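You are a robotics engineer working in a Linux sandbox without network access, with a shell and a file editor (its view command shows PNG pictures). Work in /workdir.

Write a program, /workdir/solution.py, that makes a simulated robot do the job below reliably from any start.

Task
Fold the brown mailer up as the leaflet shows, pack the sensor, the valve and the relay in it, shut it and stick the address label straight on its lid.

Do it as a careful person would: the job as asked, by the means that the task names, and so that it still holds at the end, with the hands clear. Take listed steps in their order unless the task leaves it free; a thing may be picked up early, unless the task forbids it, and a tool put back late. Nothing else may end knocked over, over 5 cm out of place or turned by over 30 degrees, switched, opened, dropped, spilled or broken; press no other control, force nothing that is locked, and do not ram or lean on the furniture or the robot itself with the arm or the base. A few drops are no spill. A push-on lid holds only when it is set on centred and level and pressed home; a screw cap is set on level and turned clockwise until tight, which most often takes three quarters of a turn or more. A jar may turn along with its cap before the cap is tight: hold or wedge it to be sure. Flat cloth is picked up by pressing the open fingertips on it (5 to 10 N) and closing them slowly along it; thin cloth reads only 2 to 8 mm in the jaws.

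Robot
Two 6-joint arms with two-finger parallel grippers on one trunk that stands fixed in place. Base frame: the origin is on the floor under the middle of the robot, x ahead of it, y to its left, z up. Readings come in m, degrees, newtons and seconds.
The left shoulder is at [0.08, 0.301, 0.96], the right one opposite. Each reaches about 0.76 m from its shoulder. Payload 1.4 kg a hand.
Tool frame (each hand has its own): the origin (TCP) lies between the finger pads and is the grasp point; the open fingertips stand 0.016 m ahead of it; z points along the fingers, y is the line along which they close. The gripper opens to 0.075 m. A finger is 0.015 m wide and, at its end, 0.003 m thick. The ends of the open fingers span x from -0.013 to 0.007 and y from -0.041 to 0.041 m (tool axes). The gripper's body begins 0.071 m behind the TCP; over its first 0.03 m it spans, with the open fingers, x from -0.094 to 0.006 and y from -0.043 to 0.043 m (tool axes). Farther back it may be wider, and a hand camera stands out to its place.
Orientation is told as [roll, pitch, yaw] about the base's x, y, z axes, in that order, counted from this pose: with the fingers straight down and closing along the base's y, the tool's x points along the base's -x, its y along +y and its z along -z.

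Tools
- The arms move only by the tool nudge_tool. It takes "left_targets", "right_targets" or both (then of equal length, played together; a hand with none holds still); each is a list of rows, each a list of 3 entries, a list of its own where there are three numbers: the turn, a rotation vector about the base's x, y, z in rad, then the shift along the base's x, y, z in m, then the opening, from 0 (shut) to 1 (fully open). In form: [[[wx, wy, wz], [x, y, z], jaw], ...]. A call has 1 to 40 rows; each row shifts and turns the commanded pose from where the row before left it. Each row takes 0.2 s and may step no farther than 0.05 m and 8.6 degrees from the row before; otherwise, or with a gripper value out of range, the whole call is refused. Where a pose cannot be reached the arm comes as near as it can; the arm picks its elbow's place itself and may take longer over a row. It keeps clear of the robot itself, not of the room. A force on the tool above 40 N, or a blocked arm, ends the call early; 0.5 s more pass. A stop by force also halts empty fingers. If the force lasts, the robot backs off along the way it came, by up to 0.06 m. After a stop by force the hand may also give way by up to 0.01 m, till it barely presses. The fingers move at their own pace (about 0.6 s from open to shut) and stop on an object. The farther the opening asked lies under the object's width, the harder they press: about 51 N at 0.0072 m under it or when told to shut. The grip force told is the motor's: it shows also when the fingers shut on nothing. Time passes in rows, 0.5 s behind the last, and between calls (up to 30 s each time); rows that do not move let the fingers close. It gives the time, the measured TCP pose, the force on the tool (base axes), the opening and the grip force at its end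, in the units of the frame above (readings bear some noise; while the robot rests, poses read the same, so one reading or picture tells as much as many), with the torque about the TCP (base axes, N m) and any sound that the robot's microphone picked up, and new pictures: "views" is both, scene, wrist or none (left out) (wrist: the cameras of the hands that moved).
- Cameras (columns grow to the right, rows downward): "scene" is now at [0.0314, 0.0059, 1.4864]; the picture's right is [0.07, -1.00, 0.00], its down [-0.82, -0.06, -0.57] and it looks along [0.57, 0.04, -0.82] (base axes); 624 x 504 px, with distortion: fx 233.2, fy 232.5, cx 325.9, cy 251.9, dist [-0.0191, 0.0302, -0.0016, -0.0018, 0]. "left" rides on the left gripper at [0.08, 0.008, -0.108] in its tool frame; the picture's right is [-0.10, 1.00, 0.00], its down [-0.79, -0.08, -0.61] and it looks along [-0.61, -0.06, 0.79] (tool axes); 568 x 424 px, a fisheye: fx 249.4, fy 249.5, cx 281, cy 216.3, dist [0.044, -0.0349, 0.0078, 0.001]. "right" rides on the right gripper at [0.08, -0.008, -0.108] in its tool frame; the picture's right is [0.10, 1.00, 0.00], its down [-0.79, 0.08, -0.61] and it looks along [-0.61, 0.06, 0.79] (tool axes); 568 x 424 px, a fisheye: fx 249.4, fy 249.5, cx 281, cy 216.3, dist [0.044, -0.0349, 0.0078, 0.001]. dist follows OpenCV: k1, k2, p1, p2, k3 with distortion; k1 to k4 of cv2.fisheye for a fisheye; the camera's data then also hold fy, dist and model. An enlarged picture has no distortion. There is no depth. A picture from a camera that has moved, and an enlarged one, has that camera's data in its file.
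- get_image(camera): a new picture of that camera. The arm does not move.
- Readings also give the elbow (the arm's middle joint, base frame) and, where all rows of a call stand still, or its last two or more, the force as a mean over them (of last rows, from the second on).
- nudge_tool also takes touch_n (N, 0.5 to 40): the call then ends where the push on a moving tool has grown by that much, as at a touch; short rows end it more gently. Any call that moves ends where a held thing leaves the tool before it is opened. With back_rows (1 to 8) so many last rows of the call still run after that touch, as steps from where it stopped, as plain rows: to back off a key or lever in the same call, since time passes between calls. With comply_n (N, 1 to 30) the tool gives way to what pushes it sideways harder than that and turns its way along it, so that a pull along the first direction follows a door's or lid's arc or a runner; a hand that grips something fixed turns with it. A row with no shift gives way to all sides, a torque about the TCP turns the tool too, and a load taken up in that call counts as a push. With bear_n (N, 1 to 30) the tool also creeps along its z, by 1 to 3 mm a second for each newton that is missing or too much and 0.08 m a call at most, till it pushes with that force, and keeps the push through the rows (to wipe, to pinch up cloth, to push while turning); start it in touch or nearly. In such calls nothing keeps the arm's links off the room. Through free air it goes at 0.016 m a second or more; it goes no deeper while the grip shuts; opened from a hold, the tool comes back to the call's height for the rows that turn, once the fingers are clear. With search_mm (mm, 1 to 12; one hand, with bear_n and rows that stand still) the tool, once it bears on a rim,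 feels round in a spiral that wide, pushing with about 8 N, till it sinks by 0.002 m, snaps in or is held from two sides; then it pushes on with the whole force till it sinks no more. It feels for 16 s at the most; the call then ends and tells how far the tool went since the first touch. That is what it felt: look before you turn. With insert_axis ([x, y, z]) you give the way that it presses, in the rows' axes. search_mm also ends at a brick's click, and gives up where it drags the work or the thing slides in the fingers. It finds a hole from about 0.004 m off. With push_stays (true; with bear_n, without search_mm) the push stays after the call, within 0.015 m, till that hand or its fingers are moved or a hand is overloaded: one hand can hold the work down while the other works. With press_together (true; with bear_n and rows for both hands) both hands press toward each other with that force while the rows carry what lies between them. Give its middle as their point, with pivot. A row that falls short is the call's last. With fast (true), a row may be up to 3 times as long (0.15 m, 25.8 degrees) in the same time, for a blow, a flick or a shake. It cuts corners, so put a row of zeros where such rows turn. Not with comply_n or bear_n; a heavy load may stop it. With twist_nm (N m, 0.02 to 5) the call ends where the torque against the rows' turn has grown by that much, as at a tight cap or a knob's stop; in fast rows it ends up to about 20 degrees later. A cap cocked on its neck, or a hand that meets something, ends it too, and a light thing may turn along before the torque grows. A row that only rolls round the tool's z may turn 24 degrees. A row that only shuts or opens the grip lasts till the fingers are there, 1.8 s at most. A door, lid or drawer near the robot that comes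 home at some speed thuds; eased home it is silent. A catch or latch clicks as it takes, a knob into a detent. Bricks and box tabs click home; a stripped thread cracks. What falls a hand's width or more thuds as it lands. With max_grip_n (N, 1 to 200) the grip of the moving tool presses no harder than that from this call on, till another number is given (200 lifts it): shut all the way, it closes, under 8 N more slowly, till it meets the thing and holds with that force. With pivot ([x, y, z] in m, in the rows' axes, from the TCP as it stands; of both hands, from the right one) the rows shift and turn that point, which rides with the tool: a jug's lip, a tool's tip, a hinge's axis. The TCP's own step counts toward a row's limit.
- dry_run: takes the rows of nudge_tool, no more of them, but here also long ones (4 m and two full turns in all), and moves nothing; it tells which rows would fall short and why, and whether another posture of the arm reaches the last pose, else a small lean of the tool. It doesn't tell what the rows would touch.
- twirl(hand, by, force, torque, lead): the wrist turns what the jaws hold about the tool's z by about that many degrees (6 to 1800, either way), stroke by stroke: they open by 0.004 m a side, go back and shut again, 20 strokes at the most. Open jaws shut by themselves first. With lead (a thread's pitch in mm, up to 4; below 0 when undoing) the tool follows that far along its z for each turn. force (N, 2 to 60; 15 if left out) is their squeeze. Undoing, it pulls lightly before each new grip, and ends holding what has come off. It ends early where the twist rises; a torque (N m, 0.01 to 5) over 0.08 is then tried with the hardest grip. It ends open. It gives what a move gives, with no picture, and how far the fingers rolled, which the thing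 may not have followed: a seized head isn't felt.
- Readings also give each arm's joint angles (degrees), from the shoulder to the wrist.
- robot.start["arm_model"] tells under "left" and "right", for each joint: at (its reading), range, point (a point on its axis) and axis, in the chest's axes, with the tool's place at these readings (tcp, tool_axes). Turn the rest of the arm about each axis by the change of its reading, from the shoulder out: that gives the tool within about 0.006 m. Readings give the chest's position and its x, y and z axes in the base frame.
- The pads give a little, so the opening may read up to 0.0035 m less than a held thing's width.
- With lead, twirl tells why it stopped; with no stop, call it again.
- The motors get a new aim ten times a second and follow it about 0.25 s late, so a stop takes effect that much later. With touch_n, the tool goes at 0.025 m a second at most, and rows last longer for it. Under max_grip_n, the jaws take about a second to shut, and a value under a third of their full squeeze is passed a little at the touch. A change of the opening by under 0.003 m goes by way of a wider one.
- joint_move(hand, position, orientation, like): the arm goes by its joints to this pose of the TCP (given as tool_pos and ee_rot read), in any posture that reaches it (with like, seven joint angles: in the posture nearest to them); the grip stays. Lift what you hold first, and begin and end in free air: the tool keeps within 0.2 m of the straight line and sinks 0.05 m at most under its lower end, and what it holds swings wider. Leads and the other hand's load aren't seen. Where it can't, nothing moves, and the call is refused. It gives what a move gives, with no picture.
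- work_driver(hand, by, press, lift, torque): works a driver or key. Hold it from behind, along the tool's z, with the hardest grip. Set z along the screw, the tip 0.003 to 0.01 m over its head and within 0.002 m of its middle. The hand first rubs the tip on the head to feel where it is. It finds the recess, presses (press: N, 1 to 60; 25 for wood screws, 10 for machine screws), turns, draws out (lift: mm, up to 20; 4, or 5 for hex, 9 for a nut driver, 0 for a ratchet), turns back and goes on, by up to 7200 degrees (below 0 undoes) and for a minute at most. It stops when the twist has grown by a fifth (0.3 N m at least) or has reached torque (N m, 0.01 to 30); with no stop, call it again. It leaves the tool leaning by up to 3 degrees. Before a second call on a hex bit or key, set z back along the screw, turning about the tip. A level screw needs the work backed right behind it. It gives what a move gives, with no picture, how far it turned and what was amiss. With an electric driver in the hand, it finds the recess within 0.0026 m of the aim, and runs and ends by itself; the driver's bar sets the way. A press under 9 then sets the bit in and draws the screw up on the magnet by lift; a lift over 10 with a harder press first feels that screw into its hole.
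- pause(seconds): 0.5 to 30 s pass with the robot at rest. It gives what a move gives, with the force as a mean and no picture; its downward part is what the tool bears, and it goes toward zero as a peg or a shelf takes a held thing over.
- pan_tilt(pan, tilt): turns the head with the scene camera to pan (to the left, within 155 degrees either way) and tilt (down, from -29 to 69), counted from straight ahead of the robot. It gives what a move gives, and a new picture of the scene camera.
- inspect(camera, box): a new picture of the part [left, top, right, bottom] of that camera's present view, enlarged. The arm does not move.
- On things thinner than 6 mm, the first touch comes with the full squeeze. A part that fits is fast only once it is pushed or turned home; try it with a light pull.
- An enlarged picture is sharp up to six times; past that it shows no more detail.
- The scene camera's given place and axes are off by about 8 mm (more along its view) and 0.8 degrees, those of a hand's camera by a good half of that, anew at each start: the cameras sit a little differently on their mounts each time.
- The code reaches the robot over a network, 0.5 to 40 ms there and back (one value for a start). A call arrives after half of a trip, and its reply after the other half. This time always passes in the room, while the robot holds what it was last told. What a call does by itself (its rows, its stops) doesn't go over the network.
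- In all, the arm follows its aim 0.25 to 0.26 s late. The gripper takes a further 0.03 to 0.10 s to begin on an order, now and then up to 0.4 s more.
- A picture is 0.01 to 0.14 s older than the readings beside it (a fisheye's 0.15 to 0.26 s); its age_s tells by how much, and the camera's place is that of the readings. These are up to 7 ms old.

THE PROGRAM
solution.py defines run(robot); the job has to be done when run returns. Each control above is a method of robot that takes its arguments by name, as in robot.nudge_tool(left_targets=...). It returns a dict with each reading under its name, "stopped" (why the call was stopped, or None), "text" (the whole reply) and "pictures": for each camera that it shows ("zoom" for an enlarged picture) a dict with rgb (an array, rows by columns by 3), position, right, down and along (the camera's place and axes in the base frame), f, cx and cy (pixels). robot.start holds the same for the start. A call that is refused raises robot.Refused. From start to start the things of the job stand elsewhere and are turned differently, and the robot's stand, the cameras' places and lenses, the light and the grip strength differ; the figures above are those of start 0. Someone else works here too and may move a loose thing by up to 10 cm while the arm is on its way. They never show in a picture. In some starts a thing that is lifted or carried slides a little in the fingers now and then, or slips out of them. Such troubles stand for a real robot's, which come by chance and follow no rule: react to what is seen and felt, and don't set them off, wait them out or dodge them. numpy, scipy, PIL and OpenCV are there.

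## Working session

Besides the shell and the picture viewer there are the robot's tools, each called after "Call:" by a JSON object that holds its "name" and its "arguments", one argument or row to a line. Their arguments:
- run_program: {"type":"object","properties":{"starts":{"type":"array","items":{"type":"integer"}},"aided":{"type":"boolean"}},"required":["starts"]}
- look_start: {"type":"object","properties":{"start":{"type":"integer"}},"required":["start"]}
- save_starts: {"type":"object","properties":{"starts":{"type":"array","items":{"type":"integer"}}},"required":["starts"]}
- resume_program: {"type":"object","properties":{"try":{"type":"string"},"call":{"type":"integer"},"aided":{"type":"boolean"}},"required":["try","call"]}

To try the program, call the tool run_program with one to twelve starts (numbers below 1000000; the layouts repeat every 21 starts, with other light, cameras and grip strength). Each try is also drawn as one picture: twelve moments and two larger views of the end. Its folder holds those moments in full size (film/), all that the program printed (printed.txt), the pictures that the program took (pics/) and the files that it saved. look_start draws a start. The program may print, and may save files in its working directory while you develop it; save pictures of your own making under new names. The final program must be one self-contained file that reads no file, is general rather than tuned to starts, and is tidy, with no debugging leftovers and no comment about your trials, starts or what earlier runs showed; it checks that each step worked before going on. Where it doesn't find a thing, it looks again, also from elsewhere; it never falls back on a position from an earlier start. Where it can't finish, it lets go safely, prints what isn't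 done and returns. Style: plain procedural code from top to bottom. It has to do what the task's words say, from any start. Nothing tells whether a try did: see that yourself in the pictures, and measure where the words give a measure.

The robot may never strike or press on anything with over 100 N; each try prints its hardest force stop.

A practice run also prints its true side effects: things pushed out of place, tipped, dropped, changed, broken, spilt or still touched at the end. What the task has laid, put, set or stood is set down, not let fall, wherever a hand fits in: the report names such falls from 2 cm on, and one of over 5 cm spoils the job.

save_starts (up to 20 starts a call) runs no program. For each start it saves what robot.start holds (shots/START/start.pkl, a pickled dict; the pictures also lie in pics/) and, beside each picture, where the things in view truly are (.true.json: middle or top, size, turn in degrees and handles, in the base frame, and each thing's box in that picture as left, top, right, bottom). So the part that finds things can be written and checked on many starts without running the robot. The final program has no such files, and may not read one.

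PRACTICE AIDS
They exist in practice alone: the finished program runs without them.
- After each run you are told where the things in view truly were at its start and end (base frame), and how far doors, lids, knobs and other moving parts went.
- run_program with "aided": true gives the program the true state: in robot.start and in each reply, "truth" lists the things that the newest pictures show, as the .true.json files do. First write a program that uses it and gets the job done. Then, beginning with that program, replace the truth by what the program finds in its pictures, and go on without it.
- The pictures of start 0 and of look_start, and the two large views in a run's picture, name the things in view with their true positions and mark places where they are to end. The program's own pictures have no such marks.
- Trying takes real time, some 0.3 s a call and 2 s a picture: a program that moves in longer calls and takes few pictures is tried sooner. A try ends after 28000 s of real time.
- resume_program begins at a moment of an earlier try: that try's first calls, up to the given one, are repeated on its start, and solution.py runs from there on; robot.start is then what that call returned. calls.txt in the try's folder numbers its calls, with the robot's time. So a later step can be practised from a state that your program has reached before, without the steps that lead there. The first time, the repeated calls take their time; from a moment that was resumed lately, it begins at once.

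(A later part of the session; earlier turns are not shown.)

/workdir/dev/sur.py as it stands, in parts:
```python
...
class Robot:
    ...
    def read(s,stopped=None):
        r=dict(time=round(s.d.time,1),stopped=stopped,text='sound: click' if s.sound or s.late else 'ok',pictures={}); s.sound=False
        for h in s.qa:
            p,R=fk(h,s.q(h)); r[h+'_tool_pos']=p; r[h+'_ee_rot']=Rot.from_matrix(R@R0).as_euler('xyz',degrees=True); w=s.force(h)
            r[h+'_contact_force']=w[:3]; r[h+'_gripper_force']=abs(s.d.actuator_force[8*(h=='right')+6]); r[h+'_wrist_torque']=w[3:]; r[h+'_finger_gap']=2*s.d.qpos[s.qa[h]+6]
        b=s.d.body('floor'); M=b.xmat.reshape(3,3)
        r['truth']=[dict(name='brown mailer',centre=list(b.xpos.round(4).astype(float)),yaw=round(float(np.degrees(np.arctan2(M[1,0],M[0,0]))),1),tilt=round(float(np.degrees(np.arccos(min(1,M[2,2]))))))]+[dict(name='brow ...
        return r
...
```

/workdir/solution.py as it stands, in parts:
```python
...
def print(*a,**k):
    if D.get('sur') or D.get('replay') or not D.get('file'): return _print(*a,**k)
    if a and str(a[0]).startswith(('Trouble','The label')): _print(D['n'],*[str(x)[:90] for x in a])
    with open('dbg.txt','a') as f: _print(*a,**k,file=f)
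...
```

Call:
{"name": "run_program", "arguments": {
  "starts": [15,246,11,19],
  "aided": true
}}

```text
start 15: the program ran to its end; ended at 94 s after 49 calls; force stops 0; side effects: none; picture: runs/078_start15/film.png
truly, at the start (base frame, m): brown mailer middle [0.411, -0.156, 0.741], turned -68.0 degrees; sensor middle [0.393, 0.136, 0.748], turned 171.0 degrees; brown mailer inside top [0.414, -0.154, 0.743], turned -68.0 degrees; valve middle [0.575, 0.208, 0.749], turned 137.0 degrees; relay middle [0.764, 0.19, 0.75], turned 121.0 degrees; address label middle [0.589, -0.462, 0.815], turned -63.0 degrees; brown mailer right front ear middle [0.369, -0.297, 0.741], turned to -0.0 degrees (shut 90.0, open 0.0); brown mailer front wall middle [0.326, -0.189, 0.741], turned to 0.0 degrees (shut 90.0, open 0.0); brown mailer right outer wall middle [0.457, -0.273, 0.741], turned to -0.0 degrees (shut 90.0, open 0.0); brown mailer right wall top middle [0.47, -0.306, 0.741], turned to 0.0 degrees (shut 90.0, open 0.0); brown mailer right inner wall middle [0.483, -0.339, 0.741], turned to 0.0 degrees (shut 90.0, open 0.0); brown mailer left front ear middle [0.284, -0.081, 0.741], turned to -0.0 degrees (shut 90.0, open 0.0); brown mailer right back ear middle [0.537, -0.231, 0.741], turned to 0.0 degrees (shut 90.0, open 0.0); brown mailer back wall middle [0.496, -0.122, 0.741], turned to -0.0 degrees (shut 90.0, open 0.0); brown mailer left outer wall middle [0.364, -0.038, 0.741], turned to -0.0 degrees (shut 90.0, open 0.0); brown mailer left wall top middle [0.351, -0.005, 0.741], turned to 0.0 degrees (shut 90.0, open 0.0)
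truly, at the end (base frame, m): brown mailer middle [0.411, -0.156, 0.741], turned -68.0 degrees; sensor middle [0.393, 0.136, 0.748], turned 171.0 degrees; brown mailer inside top [0.414, -0.154, 0.743], turned -68.0 degrees; valve middle [0.575, 0.208, 0.749], turned 137.0 degrees; relay middle [0.587, 0.251, 0.75], turned 121.0 degrees; address label middle [0.589, -0.462, 0.815], turned -63.0 degrees; brown mailer right front ear middle [0.369, -0.297, 0.741], turned to -0.0 degrees (shut 90.0, open 0.0); brown mailer front wall middle [0.326, -0.189, 0.741], turned to 0.0 degrees (shut 90.0, open 0.0); brown mailer right wall top middle [0.47, -0.306, 0.741], turned to 0.0 degrees (shut 90.0, open 0.0); brown mailer right inner wall middle [0.483, -0.339, 0.741], turned to 0.0 degrees (shut 90.0, open 0.0); brown mailer right outer wall middle [0.457, -0.273, 0.741], turned to -0.0 degrees (shut 90.0, open 0.0); brown mailer right back ear middle [0.537, -0.231, 0.741], turned to 0.0 degrees (shut 90.0, open 0.0); brown mailer left front ear middle [0.284, -0.081, 0.741], turned to -0.0 degrees (shut 90.0, open 0.0); label feeder middle [0.623, -0.444, 0.777], turned -63.0 degrees; brown mailer back wall middle [0.496, -0.122, 0.741], turned to -0.0 degrees (shut 90.0, open 0.0); brown mailer left outer wall middle [0.364, -0.038, 0.741], turned to -0.0 degrees (shut 90.0, open 0.0)
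truly, parts that move: brown mailer right front ear turns from 90 (shut) to 0 (open) degrees: -0 at the start, -0 to -0 on the way, -0 at the end; brown mailer front wall turns from 90 (shut) to 0 (open) degrees: 0 at the start, 0 to 0 on the way, 0 at the end; brown mailer right outer wall turns from 90 (shut) to 0 (open) degrees: -0 at the start, -0 to -0 on the way, -0 at the end; brown mailer right wall top turns from 90 (shut) to 0 (open) degrees: 0 at the start, 0 to 0 on the way, 0 at the end; brown mailer right inner wall turns from 90 (shut) to 0 (open) degrees: 0 at the start, 0 to 0 on the way, 0 at the end; brown mailer left front ear turns from 90 (shut) to 0 (open) degrees: -0 at the start, -0 to -0 on the way, -0 at the end; brown mailer right back ear turns from 90 (shut) to 0 (open) degrees: 0 at the start, 0 to 0 on the way, 0 at the end; brown mailer back wall turns from 90 (shut) to 0 (open) degrees: -0 at the start, -0 to -0 on the way, -0 at the end
  margin 7 left -12 0 [ 38.  77.  14. 100.  78. -44.]
[33] drag 22 34 0 60 80 |  box[2. 2. 1.] y0 t0
[37]  l at [-160.   481.4   21.2] miss [3.  1.8 5.2] rot [ 1.6 -1.2  0.4] F [-2.  -3.8  3.2] gap 0.1 grip 40
relay [763.2 189. ] 114.0 goal [520. 317.] -> [662.7 236.4] ([0.664, 0.238, 0.75], 120.0, 0) 0.3
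[41] drag 21 33 0 30 80 |  box[2. 2. 1.] y0 t0
[45]  l at [-257.3  408.5   11.8] miss [-2.2 -1.8 -4.2] rot [-0.3 -0.1 -0.3] F [0.1 0.7 3.1] gap 0.0 grip 42
relay [662.7 236.4] 114.0 goal [593.  243.8] -> [585.8 250. ] ([0.587, 0.251, 0.75], 121.0, 0) 0.2

start 246: the program ran to its end; ended at 93 s after 49 calls; force stops 0; side effects: none; picture: runs/078_start246/film.png
truly, at the start (base frame, m): brown mailer middle [0.411, -0.156, 0.741], turned -68.0 degrees; sensor middle [0.393, 0.136, 0.748], turned 171.0 degrees; brown mailer inside top [0.414, -0.154, 0.743], turned -68.0 degrees; valve middle [0.575, 0.208, 0.749], turned 137.0 degrees; relay middle [0.764, 0.19, 0.75], turned 121.0 degrees; address label middle [0.589, -0.462, 0.815], turned -63.0 degrees; brown mailer front wall middle [0.326, -0.189, 0.741], turned to 0.0 degrees (shut 90.0, open 0.0); brown mailer left front ear middle [0.284, -0.081, 0.741], turned to -0.0 degrees (shut 90.0, open 0.0); brown mailer right front ear middle [0.369, -0.297, 0.741], turned to -0.0 degrees (shut 90.0, open 0.0); brown mailer left outer wall middle [0.364, -0.038, 0.741], turned to -0.0 degrees (shut 90.0, open 0.0); brown mailer left wall top middle [0.351, -0.005, 0.741], turned to 0.0 degrees (shut 90.0, open 0.0); brown mailer right outer wall middle [0.457, -0.273, 0.741], turned to -0.0 degrees (shut 90.0, open 0.0); brown mailer left inner wall middle [0.338, 0.028, 0.741], turned to 0.0 degrees (shut 90.0, open 0.0); brown mailer back wall middle [0.496, -0.122, 0.741], turned to -0.0 degrees (shut 90.0, open 0.0); brown mailer right wall top middle [0.47, -0.306, 0.741], turned to 0.0 degrees (shut 90.0, open 0.0); brown mailer left back ear middle [0.452, -0.014, 0.741],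 turned to 0.0 degrees (shut 90.0, open 0.0)
truly, at the end (base frame, m): brown mailer middle [0.411, -0.156, 0.741], turned -68.0 degrees; sensor middle [0.393, 0.136, 0.748], turned 171.0 degrees; brown mailer inside top [0.414, -0.154, 0.743], turned -68.0 degrees; valve middle [0.575, 0.208, 0.749], turned 137.0 degrees; relay middle [0.583, 0.253, 0.75], turned 121.0 degrees; address label middle [0.589, -0.462, 0.815], turned -63.0 degrees; brown mailer right front ear middle [0.369, -0.297, 0.741], turned to -0.0 degrees (shut 90.0, open 0.0); brown mailer front wall middle [0.326, -0.189, 0.741], turned to 0.0 degrees (shut 90.0, open 0.0); brown mailer right wall top middle [0.47, -0.306, 0.741], turned to 0.0 degrees (shut 90.0, open 0.0); brown mailer right inner wall middle [0.483, -0.339, 0.741], turned to 0.0 degrees (shut 90.0, open 0.0); brown mailer right outer wall middle [0.457, -0.273, 0.741], turned to -0.0 degrees (shut 90.0, open 0.0); brown mailer right back ear middle [0.537, -0.231, 0.741], turned to 0.0 degrees (shut 90.0, open 0.0); brown mailer left front ear middle [0.284, -0.081, 0.741], turned to -0.0 degrees (shut 90.0, open 0.0); label feeder middle [0.623, -0.444, 0.777], turned -63.0 degrees; brown mailer back wall middle [0.496, -0.122, 0.741], turned to -0.0 degrees (shut 90.0, open 0.0); brown mailer left outer wall middle [0.364, -0.038, 0.741], turned to -0.0 degrees (shut 90.0, open 0.0)
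truly, parts that move: brown mailer front wall turns from 90 (shut) to 0 (open) degrees: 0 at the start, 0 to 0 on the way, 0 at the end; brown mailer left front ear turns from 90 (shut) to 0 (open) degrees: -0 at the start, -0 to -0 on the way, -0 at the end; brown mailer right front ear turns from 90 (shut) to 0 (open) degrees: -0 at the start, -0 to -0 on the way, -0 at the end; brown mailer left outer wall turns from 90 (shut) to 0 (open) degrees: -0 at the start, -0 to -0 on the way, -0 at the end; brown mailer left wall top turns from 90 (shut) to 0 (open) degrees: 0 at the start, 0 to 0 on the way, 0 at the end; brown mailer right outer wall turns from 90 (shut) to 0 (open) degrees: -0 at the start, -0 to -0 on the way, -0 at the end; brown mailer left inner wall turns from 90 (shut) to 0 (open) degrees: 0 at the start, 0 to 0 on the way, 0 at the end; brown mailer back wall turns from 90 (shut) to 0 (open) degrees: -0 at the start, -0 to -0 on the way, -0 at the end
  margin 7 left -12 0 [ 37.  78.  14. 100.  78. -44.]
[33] drag 22 34 -25 60 80 |  box[1. 4. 1.] y1 t0
[37]  l at [-161.7  480.5   18.2] miss [1.8 0.8 2.2] rot [ 0.4 -0.3  0.4] F [-1.2 -1.5  0.7] gap 0.0 grip 42
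relay [765.7 184.5] 114.0 goal [520. 314.] -> [663.9 234.8] ([0.661, 0.24, 0.75], 120.0, 0) 0.3
[41] drag 21 33 0 30 80 |  box[1. 4. 1.] y1 t0
[45]  l at [-259.9  406.3    8.1] miss [-2.1 -3.  -7.9] rot [-0.9  0.4 -0.5] F [-0.1  0.   2.6] gap 0.2 grip 38
relay [663.9 234.8] 114.0 goal [594.3 242.3] -> [586.6 250. ] ([0.583, 0.253, 0.75], 121.0, 0) 0.2

start 11: the program ran to its end; ended at 88 s after 49 calls; force stops 0; side effects: none; picture: runs/078_start11/film.png
truly, at the start (base frame, m): brown mailer middle [0.368, -0.007, 0.741], turned -88.0 degrees; sensor middle [0.412, 0.376, 0.748], turned -161.0 degrees; brown mailer inside top [0.372, -0.007, 0.743], turned -88.0 degrees; valve middle [0.42, 0.253, 0.749], turned 160.0 degrees; relay middle [0.67, 0.129, 0.75], turned -123.0 degrees; address label middle [0.506, -0.389, 0.815], turned -113.0 degrees; brown mailer left inner wall middle [0.36, 0.19, 0.741], turned to 0.0 degrees (shut 90.0, open 0.0); brown mailer left wall top middle [0.361, 0.154, 0.741], turned to 0.0 degrees (shut 90.0, open 0.0); brown mailer left outer wall middle [0.363, 0.118, 0.741], turned to -0.0 degrees (shut 90.0, open 0.0); brown mailer left front ear middle [0.273, 0.105, 0.741], turned to -0.0 degrees (shut 90.0, open 0.0); brown mailer left back ear middle [0.454, 0.113, 0.741], turned to 0.0 degrees (shut 90.0, open 0.0); brown mailer right front ear middle [0.283, -0.127, 0.741], turned to -0.0 degrees (shut 90.0, open 0.0); brown mailer front wall middle [0.277, -0.011, 0.741], turned to 0.0 degrees (shut 90.0, open 0.0); brown mailer right outer wall middle [0.374, -0.133, 0.741], turned to -0.0 degrees (shut 90.0, open 0.0); brown mailer right wall top middle [0.375, -0.169, 0.741], turned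 to 0.0 degrees (shut 90.0, open 0.0); brown mailer left lid wing middle [0.546, 0.106, 0.741], turned to 0.0 degrees (shut 90.0, open 0.0)
truly, at the end (base frame, m): brown mailer middle [0.368, -0.007, 0.741], turned -88.0 degrees; sensor middle [0.412, 0.376, 0.748], turned -161.0 degrees; brown mailer inside top [0.372, -0.007, 0.743], turned -88.0 degrees; valve middle [0.42, 0.253, 0.749], turned 160.0 degrees; relay middle [0.514, 0.23, 0.75], turned -97.0 degrees; address label middle [0.506, -0.389, 0.815], turned -113.0 degrees; brown mailer right inner wall middle [0.377, -0.204, 0.741], turned to 0.0 degrees (shut 90.0, open 0.0); brown mailer left inner wall middle [0.36, 0.19, 0.741], turned to 0.0 degrees (shut 90.0, open 0.0); label feeder middle [0.54, -0.405, 0.777], turned -113.0 degrees; brown mailer right wall top middle [0.375, -0.169, 0.741], turned to 0.0 degrees (shut 90.0, open 0.0); brown mailer left wall top middle [0.361, 0.154, 0.741], turned to 0.0 degrees (shut 90.0, open 0.0); brown mailer right front ear middle [0.283, -0.127, 0.741], turned to -0.0 degrees (shut 90.0, open 0.0); brown mailer right outer wall middle [0.374, -0.133, 0.741], turned to -0.0 degrees (shut 90.0, open 0.0); brown mailer left front ear middle [0.273, 0.105, 0.741], turned to -0.0 degrees (shut 90.0, open 0.0); brown mailer left outer wall middle [0.363, 0.118, 0.741], turned to -0.0 degrees (shut 90.0, open 0.0); brown mailer right back ear middle [0.463, -0.12, 0.741], turned to 0.0 degrees (shut 90.0, open 0.0)
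truly, parts that move: brown mailer left inner wall turns from 90 (shut) to 0 (open) degrees: 0 at the start, 0 to 0 on the way, 0 at the end; brown mailer left wall top turns from 90 (shut) to 0 (open) degrees: 0 at the start, 0 to 0 on the way, 0 at the end; brown mailer left outer wall turns from 90 (shut) to 0 (open) degrees: -0 at the start, -0 to -0 on the way, -0 at the end; brown mailer left front ear turns from 90 (shut) to 0 (open) degrees: -0 at the start, -0 to -0 on the way, -0 at the end; brown mailer left back ear turns from 90 (shut) to 0 (open) degrees: 0 at the start, 0 to 0 on the way, 0 at the end; brown mailer right front ear turns from 90 (shut) to 0 (open) degrees: -0 at the start, -0 to -0 on the way, -0 at the end; brown mailer front wall turns from 90 (shut) to 0 (open) degrees: 0 at the start, 0 to 0 on the way, 0 at the end; brown mailer right outer wall turns from 90 (shut) to 0 (open) degrees: -0 at the start, -0 to -0 on the way, -0 at the end
[33] drag 19 31 0 40 60 |  box[-0.  3.  1.] y-0 t0
[37]  l at [-99.2 328.1  14.2] miss [-0.8  1.1 -1.8] rot [-0.7  0.1  0.1] F [0.1 0.5 1.5] gap 0.0 grip 43
relay [669.5 129.2] -123.0 goal [520. 329.] -> [595.3 223.1] ([0.596, 0.223, 0.75], -123.0, 0) 0.2
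[41] drag 20 32 0 30 0 |  box[-0.  3.  1.] y-0 t0
[45]  l at [-218.   265.3    8.4] miss [-2.9 -5.2 -7.6] rot [-1.1  0.2  0.4] F [-0.3  0.2  0.8] gap 0.0 grip 44
relay [595.3 223.1] -123.0 goal [526.  233.1] -> [511.5 231.4] ([0.514, 0.23, 0.75], -97.0, 0) 0.2

start 19: the program ran to its end; ended at 89 s after 49 calls; force stops 0; side effects: none; picture: runs/078_start19/film.png
truly, at the start (base frame, m): brown mailer middle [0.46, -0.156, 0.741], turned -88.0 degrees; sensor middle [0.573, 0.171, 0.748], turned 71.0 degrees; brown mailer inside top [0.464, -0.156, 0.743], turned -88.0 degrees; valve middle [0.648, 0.069, 0.749], turned -2.0 degrees; relay middle [0.541, 0.284, 0.75], turned 4.0 degrees; address label middle [0.656, -0.424, 0.815], turned -116.0 degrees; brown mailer right front ear middle [0.373, -0.275, 0.741], turned to -0.0 degrees (shut 90.0, open 0.0); brown mailer front wall middle [0.369, -0.158, 0.741], turned to 0.0 degrees (shut 90.0, open 0.0); brown mailer right outer wall middle [0.464, -0.282, 0.741], turned to -0.0 degrees (shut 90.0, open 0.0); brown mailer right wall top middle [0.465, -0.317, 0.741], turned to 0.0 degrees (shut 90.0, open 0.0); brown mailer left inner wall middle [0.454, 0.041, 0.741], turned to 0.0 degrees (shut 90.0, open 0.0); brown mailer left front ear middle [0.366, -0.042, 0.741], turned to -0.0 degrees (shut 90.0, open 0.0); brown mailer right inner wall middle [0.466, -0.353, 0.741], turned to 0.0 degrees (shut 90.0, open 0.0); brown mailer left wall top middle [0.455, 0.006, 0.741], turned to 0.0 degrees (shut 90.0, open 0.0); brown mailer left outer wall middle [0.456, -0.03, 0.741], turned to -0.0 degrees (shut 90.0, open 0.0); brown mailer right back ear middle [0.553, -0.269, 0.741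], turned to 0.0 degrees (shut 90.0, open 0.0)
truly, at the end (base frame, m): brown mailer middle [0.46, -0.156, 0.741], turned -88.0 degrees; sensor middle [0.544, 0.222, 0.748], turned 21.0 degrees; brown mailer inside top [0.464, -0.156, 0.743], turned -88.0 degrees; valve middle [0.504, 0.166, 0.749], turned 26.0 degrees; relay middle [0.541, 0.284, 0.75], turned 4.0 degrees; address label middle [0.656, -0.424, 0.815], turned -116.0 degrees; brown mailer right front ear middle [0.373, -0.275, 0.741], turned to -0.0 degrees (shut 90.0, open 0.0); brown mailer right inner wall middle [0.466, -0.353, 0.741], turned to 0.0 degrees (shut 90.0, open 0.0); brown mailer right wall top middle [0.465, -0.317, 0.741], turned to 0.0 degrees (shut 90.0, open 0.0); brown mailer right outer wall middle [0.464, -0.282, 0.741], turned to -0.0 degrees (shut 90.0, open 0.0); brown mailer front wall middle [0.369, -0.158, 0.741], turned to 0.0 degrees (shut 90.0, open 0.0); brown mailer right back ear middle [0.553, -0.269, 0.741], turned to 0.0 degrees (shut 90.0, open 0.0); brown mailer left front ear middle [0.366, -0.042, 0.741], turned to -0.0 degrees (shut 90.0, open 0.0); brown mailer back wall middle [0.551, -0.153, 0.741], turned to -0.0 degrees (shut 90.0, open 0.0)
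truly, parts that move: brown mailer right front ear turns from 90 (shut) to 0 (open) degrees: -0 at the start, -0 to -0 on the way, -0 at the end; brown mailer front wall turns from 90 (shut) to 0 (open) degrees: 0 at the start, 0 to 0 on the way, 0 at the end; brown mailer right outer wall turns from 90 (shut) to 0 (open) degrees: -0 at the start, -0 to -0 on the way, -0 at the end; brown mailer right wall top turns from 90 (shut) to 0 (open) degrees: 0 at the start, 0 to 0 on the way, 0 at the end; brown mailer left inner wall turns from 90 (shut) to 0 (open) degrees: 0 at the start, 0 to 0 on the way, 0 at the end; brown mailer left front ear turns from 90 (shut) to 0 (open) degrees: -0 at the start, -0 to -0 on the way, -0 at the end; brown mailer right inner wall turns from 90 (shut) to 0 (open) degrees: 0 at the start, 0 to 0 on the way, 0 at the end; brown mailer left wall top turns from 90 (shut) to 0 (open) degrees: 0 at the start, 0 to 0 on the way, 0 at the end
  margin 7 left -12 0 [ 37.  78.  14. 100.  78. -44.]
[33] drag 37 49 0 40 -60 |  box[-1.  1.  1.] y1 t0
[37]  l at [-182.2  222.5    2.1] miss [ -1.4  -3.4 -10.9] rot [-1.1  0.3  0.3] F [-0.4 -0.3  1.5] gap 0.0 grip 44
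valve [649.5  66.5] 0.0 goal [442. 314.] -> [568.2 143.8] ([0.567, 0.146, 0.749], 12.0, 0) 0.6
[41] drag 43 55 0 30 0 |  box[-1.  1.  1.] y1 t0
[45]  l at [-282.3  162.3    2.7] miss [ -1.5  -5.7 -10.3] rot [-1.2  0.8 -0.1] F [-0.6 -1.4  1.1] gap 0.0 grip 45
valve [568.2 143.8] 12.0 goal [501.3 164.4] -> [505.7 164.5] ([0.504, 0.166, 0.749], 26.0, 0) 0.4
```

```bash
cd /workdir && ls; ls runs | tail -30; python3 dev/final.py; wc solution.py; head -c 1500 solution.py
```

```text
__pycache__
dev
pics
runs
scratch
shots
solution.py
src
start0
075_start8
075_start94
076_start210
076_start211
076_start212
076_start213
076_start215
076_start216
076_start219
076_start220
076_start223
076_start224
076_start226
076_start228
077_start231
077_start234
077_start235
077_start238
077_start239
077_start242
077_start243
077_start246
077_start247
077_start248
077_start250
077_start251
078_start11
078_start15
078_start19
078_start246
2355 lines; long: []
  2354  15328 108047 solution.py
"""Folds the mailer, packs the valve, the relay and the sensor in it, shuts it and sticks the address label on its lid.

The cameras fit a model of the mailer's panels to what they see. That gives its pose, its folds and the true places of the
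hands; after each step it tells whether the step has worked. The steps are listed in STEPS, near the end.
"""
import itertools
import re

import numpy as np
import cv2
from scipy.optimize import least_squares
from scipy.spatial.transform import Rotation

# Lengths are in mm, angles in degrees, forces in N. A pose is a 4 x 4 matrix.

TABLE = 740.0
SIDE = {'left': 1, 'right': -1}
S = {}


# ---------------------------------------------------------------- geometry

def sin(a):
    return np.sin(np.radians(a))


def cos(a):
    return np.cos(np.radians(a))


def unit(v):
    v = np.asarray(v, float)
    return v / (np.linalg.norm(v, axis=-1, keepdims=True) + 1e-12)


def shift(*p):
    T = np.eye(4)
    T[:3, 3] = np.ravel(p)
    return T


def turn(axis, angle, about=(0, 0, 0)):
    """The pose that turns by angle round the axis through a point."""
    T = np.eye(4)
    T[:3, :3] = cv2.Rodrigues(unit(axis) * np.radians(angle))[0]
    T[:3, 3] = about - T[:3, :3] @ about
    return T


def twist(v):
    """The pose made of a shift v[:3] and a rotation vector v[3:]."""
    return shift(v[:3]) @ turn(v[3:], np.linalg.norm(v[3:]))


def rotvec(T):
    return np.degrees(Rotation.from_matrix(T[:3, :3]).as_rotvec())


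def inv(T):
    return np.li
```

```bash
cd /workdir && cp solution.py scratch/final_079.py && rm -rf scratch/src_079 && cp -r src scratch/src_079 && python3 -c "
import ast;ast.parse(open('solution.py').read());print('ok')"; grep -n "truth\|open(\|pickle\|peek\|dbg" solution.py | head; diff scratch/final_076.py solution.py
```

```text
ok
1425,1432c1425,1435
<     """Drags a part that cannot be gripped toward a goal, with shut fingers on the far half of its top."""
<     toward = unit((goal - S['parts'][name])[:3, 3] * [1, 1, 0])
<     place = S['parts'][name][:3, 3] - 6 * toward
<     length = np.clip(np.linalg.norm(goal[:2, 3] - place[:2]), 40, 110)
<     radial = np.degrees(np.arctan2(place[1] - 300, place[0] - 60))
<     stroke = ((50, 80, 0), (0, 20, 0), (0, 0, 0), (0, 0, 4), (5, 0, 4), (length, 0, 4), (length, 0, 0), (length + 10, 60, 0))
<     for swing, slant, roll in itertools.product((0, -25, 25, -50, 50), (30, 40, 50, 57, 64), (0, 60, -60, 90, -90)):
<         frame = flat_pose(*place[:2], radial + swing)
---
>     """Drags a part that cannot be gripped toward a goal, with shut fingers hooked over its far edge or else on its top."""
>     part, (height, _, patches) = S['parts'][name], PARTS[name]
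>     toward = unit((goal - part)[:3, 3] * [1, 1, 0])
>     u, v, _ = -toward @ part[:3, :3]
>     edge = max(x * u + (length * abs(u) + width * abs(v)) / 2 for _, x, length, width in patches)
>     far = np.clip(np.linalg.norm((goal - part)[:2, 3]), 40, 110) + 10
>     stroke = ((50, 80, 0), (0, 20, 0), (0, -5, 0), (0, -5, 1.5), (5, -5, 1.5), (far, -5, 1.5), (far - 5, 10, 0), (far, 60, 0))
>     radial = np.degrees(np.arctan2(part[1, 3] - 300, part[0, 3] - 60))
>     for behind, swing, slant, roll in itertools.product((edge + 12, edge + 7, edge + 2, edge / 2), (0, -25, 25, -50, 50),
>                                                         (30, 40, 50, 55, 60), (0, 60, -60, 80, -80)):
>         frame = flat_pose(*(part[:3, 3] - behind * toward)[:2], radial + swing)
1434c1437
<         ways = [aim(along * pull + (PARTS[name][0] + up) * Z, fingers, at(turn(fingers, roll), Y), [6 * cos(roll), 0, 16],
---
>         ways = [aim(along * pull + (height + up) * Z, fingers, at(turn(fingers, roll), Y), [6 * cos(roll), 0, 16],
1437,1439c1440,1442
<         if unhindered('left', [ready('left')] + ways):
<             travel(left=[ready('left')] + ways[:2])
<             settle('left', close=2)
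---
>         if all(leeway('left', w['pose']) > 4 for w in ways[1:3]) and unhindered('left', [ready('left')] + ways):
>             travel(left=[ready('left')] + ways[:1])
>             approach('left', [shifted(ways[1], 15 * Z), ways[1]])
1947a1951
> OVERHANG = 5  # how much farther than its length that end reaches, as the arm gives
2082c2086
<     lid = on_the_lid()
---
>     lid = on_the_lid() @ shift(-OVERHANG * X)
2092c2096
<     approach('right', [shifted(held(touch, 34), [10, -8, 0]), held(touch, 14)])
---
>     approach('right', [shifted(held(touch, 42), [10, -8, 0]), held(touch, 23)])
2094c2098
<         label = on_the_lid() @ shift(0, 0, 14) @ turn(Y, hanging, 45 * X)
---
>         label = on_the_lid() @ shift(0, 0, 17) @ turn(Y, hanging, 45 * X)
2098c2102
<             move(step=4, right=[held(touch, 14)])
---
>             move(step=4, right=[held(touch, 23)])
```

Call:
{"name": "run_program", "arguments": {
  "starts": [252,256,259,260,263,264,267,268,269,271,272,254]
}}

```text
start 252: the program ran to its end; ended at 887 s after 451 calls; force stops 0; side effects: none; picture: runs/079_start252/film.png
truly, at the start (base frame, m): brown mailer middle [0.409, 0.076, 0.741], turned -54.0 degrees; sensor middle [0.376, 0.499, 0.748], turned 24.0 degrees; brown mailer inside top [0.413, 0.078, 0.743], turned -54.0 degrees; valve middle [0.571, 0.357, 0.749], turned 37.0 degrees; relay middle [0.295, 0.419, 0.75], turned 100.0 degrees; address label middle [0.511, -0.193, 0.815], turned -111.0 degrees; brown mailer front wall middle [0.336, 0.022, 0.741], turned to 0.0 degrees (shut 90.0, open 0.0); brown mailer left front ear middle [0.268, 0.116, 0.741], turned to -0.0 degrees (shut 90.0, open 0.0); brown mailer left inner wall middle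 [0.293, 0.235, 0.741], turned to 0.0 degrees (shut 90.0, open 0.0); brown mailer left wall top middle [0.314, 0.207, 0.741], turned to 0.0 degrees (shut 90.0, open 0.0); brown mailer right front ear middle [0.405, -0.071, 0.741], turned to -0.0 degrees (shut 90.0, open 0.0); brown mailer left outer wall middle [0.335, 0.178, 0.741], turned to -0.0 degrees (shut 90.0, open 0.0); brown mailer left back ear middle [0.413, 0.223, 0.741], turned to 0.0 degrees (shut 90.0, open 0.0); brown mailer right outer wall middle [0.484, -0.026, 0.741], turned to -0.0 degrees (shut 90.0, open 0.0); brown mailer left lid wing middle [0.493, 0.269, 0.741], turned to 0.0 degrees (shut 90.0, open 0.0); brown mailer right wall top middle [0.505, -0.054, 0.741], turned to 0.0 degrees (shut 90.0, open 0.0)
truly, at the end (base frame, m): brown mailer middle [0.415, 0.006, 0.741], turned -90.0 degrees; address label middle [0.419, -0.003, 0.806], turned -88.0 degrees; brown mailer left wall top middle [0.414, 0.097, 0.807], turned to 88.0 degrees (shut 90.0, open 0.0); brown mailer left front ear middle [0.381, 0.096, 0.773], turned to 89.5 degrees (shut 90.0, open 0.0); brown mailer left outer wall middle [0.414, 0.1, 0.774], turned to 89.6 degrees (shut 90.0, open 0.0); brown mailer left inner wall middle [0.414, 0.093, 0.775], turned to 91.4 degrees (shut 90.0, open 0.0); brown mailer left lid wing middle [0.421, 0.089, 0.78], turned to 89.2 degrees (shut 90.0, open 0.0); brown mailer left back ear middle [0.449, 0.097, 0.774], turned to 89.7 degrees (shut 90.0, open 0.0); brown mailer right wall top middle [0.415, -0.084, 0.807], turned to 87.9 degrees (shut 90.0, open 0.0); brown mailer right front ear middle [0.382, -0.084, 0.773], turned to 89.5 degrees (shut 90.0, open 0.0); label feeder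 middle [0.546, -0.206, 0.777], turned -111.0 degrees; brown mailer right outer wall middle [0.415, -0.087, 0.774], turned to 89.6 degrees (shut 90.0, open 0.0); brown mailer right inner wall middle [0.415, -0.08, 0.775], turned to 91.4 degrees (shut 90.0, open 0.0); brown mailer right lid wing middle [0.422, -0.075, 0.78], turned to 91.7 degrees (shut 90.0, open 0.0); brown mailer right back ear middle [0.45, -0.084, 0.774], turned to 89.5 degrees (shut 90.0, open 0.0); brown mailer front wall middle [0.355, 0.006, 0.774], turned to 89.8 degrees (shut 90.0, open 0.0)
truly, parts that move: brown mailer front wall turns from 90 (shut) to 0 (open) degrees: 0 at the start, 0 to 161.8 on the way, 89.8 at the end; brown mailer left front ear turns from 90 (shut) to 0 (open) degrees: -0 at the start, -78.8 to 172 on the way, 89.5 at the end; brown mailer left inner wall turns from 90 (shut) to 0 (open) degrees: 0 at the start, 0 to 105.5 on the way, 91.4 at the end; brown mailer left wall top turns from 90 (shut) to 0 (open) degrees: 0 at the start, 0 to 90.9 on the way, 88 at the end; brown mailer right front ear turns from 90 (shut) to 0 (open) degrees: -0 at the start, -78.8 to 172 on the way, 89.5 at the end; brown mailer left outer wall turns from 90 (shut) to 0 (open) degrees: -0 at the start, -0 to 90.4 on the way, 89.6 at the end; brown mailer left back ear turns from 90 (shut) to 0 (open) degrees: 0 at the start, 0 to 172 on the way, 89.7 at the end; brown mailer right outer wall turns from 90 (shut) to 0 (open) degrees: -0 at the start, -0 to 90.5 on the way, 89.6 at the end
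The label lies 9 mm and 1.4 degrees off its place.
The mailer is folded, packed, shut and labelled.

start 256: the program ran to its end; ended at 972 s after 514 calls; force stops 0; side effects: none; picture: runs/079_start256/film.png
truly, at the start (base frame, m): brown mailer middle [0.434, -0.101, 0.741], turned -83.0 degrees; sensor middle [0.366, 0.317, 0.748], turned -36.0 degrees; brown mailer inside top [0.437, -0.1, 0.743], turned -83.0 degrees; valve middle [0.311, 0.195, 0.749], turned -79.0 degrees; relay middle [0.608, 0.121, 0.75], turned 1.0 degrees; address label middle [0.576, -0.438, 0.815], turned -63.0 degrees; brown mailer right front ear middle [0.359, -0.227, 0.741], turned to -0.0 degrees (shut 90.0, open 0.0); brown mailer right outer wall middle [0.449, -0.226, 0.741], turned to -0.0 degrees (shut 90.0, open 0.0); brown mailer right wall top middle [0.454, -0.261, 0.741], turned to 0.0 degrees (shut 90.0, open 0.0); brown mailer front wall middle [0.343, -0.112, 0.741], turned to 0.0 degrees (shut 90.0, open 0.0); brown mailer left inner wall middle [0.409, 0.095, 0.741], turned to 0.0 degrees (shut 90.0, open 0.0); brown mailer right inner wall middle [0.458, -0.296, 0.741], turned to 0.0 degrees (shut 90.0, open 0.0); brown mailer left wall top middle [0.413, 0.06, 0.741], turned to 0.0 degrees (shut 90.0, open 0.0); brown mailer left front ear middle [0.329, 0.003, 0.741], turned to -0.0 degrees (shut 90.0, open 0.0); brown mailer left outer wall middle [0.418, 0.024, 0.741], turned to -0.0 degrees (shut 90.0, open 0.0); brown mailer right back ear middle [0.538, -0.205, 0.741], turned to 0.0 degrees (shut 90.0, open 0.0)
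truly, at the end (base frame, m): brown mailer middle [0.404, -0.027, 0.741], turned -88.0 degrees; address label middle [0.409, -0.037, 0.806], turned -88.0 degrees; brown mailer right wall top middle [0.406, -0.117, 0.807], turned to 88.0 degrees (shut 90.0, open 0.0); brown mailer right front ear middle [0.373, -0.118, 0.774], turned to 89.5 degrees (shut 90.0, open 0.0); brown mailer right outer wall middle [0.406, -0.121, 0.774], turned to 89.6 degrees (shut 90.0, open 0.0); brown mailer left wall top middle [0.401, 0.063, 0.807], turned to 85.4 degrees (shut 90.0, open 0.0); brown mailer right inner wall middle [0.406, -0.114, 0.775], turned to 91.3 degrees (shut 90.0, open 0.0); brown mailer right lid wing middle [0.412, -0.109, 0.78], turned to 91.0 degrees (shut 90.0, open 0.0); brown mailer left front ear middle [0.368, 0.062, 0.774], turned to 89.5 degrees (shut 90.0, open 0.0); brown mailer left outer wall middle [0.401, 0.066, 0.774], turned to 89.6 degrees (shut 90.0, open 0.0); brown mailer right back ear middle [0.441, -0.116, 0.774], turned to 89.5 degrees (shut 90.0, open 0.0); brown mailer left inner wall middle [0.402, 0.059, 0.775], turned to 94.0 degrees (shut 90.0, open 0.0); brown mailer left lid wing middle [0.407, 0.055, 0.78], turned to 89.1 degrees (shut 90.0, open 0.0); brown mailer left back ear middle [0.436, 0.064, 0.774], turned to 89.5 degrees (shut 90.0, open 0.0); label feeder middle [0.61, -0.42, 0.777], turned -63.0 degrees; brown mailer front wall middle [0.344, -0.029, 0.774], turned to 88.1 degrees (shut 90.0, open 0.0)
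truly, parts that move: brown mailer right front ear turns from 90 (shut) to 0 (open) degrees: -0 at the start, -77 to 172 on the way, 89.5 at the end; brown mailer right outer wall turns from 90 (shut) to 0 (open) degrees: -0 at the start, -0.1 to 90.4 on the way, 89.6 at the end; brown mailer right wall top turns from 90 (shut) to 0 (open) degrees: 0 at the start, 0 to 89.4 on the way, 88 at the end; brown mailer front wall turns from 90 (shut) to 0 (open) degrees: 0 at the start, 0 to 161.1 on the way, 88.1 at the end; brown mailer left inner wall turns from 90 (shut) to 0 (open) degrees: 0 at the start, 0 to 109.2 on the way, 94 at the end; brown mailer right inner wall turns from 90 (shut) to 0 (open) degrees: 0 at the start, -0.1 to 114.2 on the way, 91.3 at the end; brown mailer left wall top turns from 90 (shut) to 0 (open) degrees: 0 at the start, 0 to 98.8 on the way, 85.4 at the end; brown mailer left front ear turns from 90 (shut) to 0 (open) degrees: -0 at the start, -77 to 172 on the way, 89.5 at the end
The label lies 8 mm and 0.5 degrees off its place.
The mailer is folded, packed, shut and labelled.

start 259: the program ran to its end; ended at 1005 s after 527 calls; force stops 0; side effects: none; picture: runs/079_start259/film.png
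truly, at the start (base frame, m): brown mailer middle [0.338, -0.001, 0.741], turned -98.0 degrees; sensor middle [0.521, 0.182, 0.748], turned -88.0 degrees; brown mailer inside top [0.342, -0.001, 0.743], turned -98.0 degrees; valve middle [0.513, 0.368, 0.749], turned 58.0 degrees; relay middle [0.464, 0.457, 0.75], turned -83.0 degrees; address label middle [0.506, -0.354, 0.815], turned -60.0 degrees; brown mailer left inner wall middle [0.366, 0.194, 0.741], turned to 0.0 degrees (shut 90.0, open 0.0); brown mailer left wall top middle [0.361, 0.159, 0.741], turned to 0.0 degrees (shut 90.0, open 0.0); brown mailer left outer wall middle [0.356, 0.124, 0.741], turned to -0.0 degrees (shut 90.0, open 0.0); brown mailer left back ear middle [0.444, 0.102, 0.741], turned to 0.0 degrees (shut 90.0, open 0.0); brown mailer left front ear middle [0.265, 0.127, 0.741], turned to -0.0 degrees (shut 90.0, open 0.0); brown mailer right inner wall middle [0.31, -0.196, 0.741], turned to 0.0 degrees (shut 90.0, open 0.0); label feeder middle [0.539, -0.335, 0.777], turned -60.0 degrees; brown mailer left lid wing middle [0.533, 0.079, 0.741], turned to 0.0 degrees (shut 90.0, open 0.0); brown mailer right wall top middle [0.315, -0.161, 0.741], turned to 0.0 degrees (shut 90.0, open 0.0); brown mailer back wall middle [0.429, -0.014, 0.741], turned to -0.0 degrees (shut 90.0, open 0.0)
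truly, at the end (base frame, m): brown mailer middle [0.398, 0.001, 0.741], turned -94.0 degrees; address label middle [0.402, -0.02, 0.806], turned -95.0 degrees; label feeder middle [0.539, -0.335, 0.777], turned -60.0 degrees; brown mailer right wall top middle [0.391, -0.089, 0.807], turned to 88.6 degrees (shut 90.0, open 0.0); brown mailer right front ear middle [0.355, -0.086, 0.775], turned to 89.5 degrees (shut 90.0, open 0.0); brown mailer left wall top middle [0.405, 0.091, 0.807], turned to 88.2 degrees (shut 90.0, open 0.0); brown mailer left front ear middle [0.369, 0.094, 0.775], turned to 89.5 degrees (shut 90.0, open 0.0); brown mailer right outer wall middle [0.391, -0.092, 0.774], turned to 89.5 degrees (shut 90.0, open 0.0); brown mailer right inner wall middle [0.391, -0.085, 0.775], turned to 90.7 degrees (shut 90.0, open 0.0); brown mailer left outer wall middle [0.405, 0.095, 0.774], turned to 89.5 degrees (shut 90.0, open 0.0); brown mailer right lid wing middle [0.4, -0.079, 0.78], turned to 94.8 degrees (shut 90.0, open 0.0); brown mailer right back ear middle [0.427, -0.091, 0.775], turned to 89.5 degrees (shut 90.0, open 0.0); brown mailer left inner wall middle [0.404, 0.087, 0.775], turned to 91.2 degrees (shut 90.0, open 0.0); brown mailer left lid wing middle [0.412, 0.082, 0.78], turned to 91.5 degrees (shut 90.0, open 0.0); brown mailer left back ear middle [0.44, 0.088, 0.775], turned to 89.5 degrees (shut 90.0, open 0.0); brown mailer front wall middle [0.336, 0.006, 0.774], turned to 84.6 degrees (shut 90.0, open 0.0)
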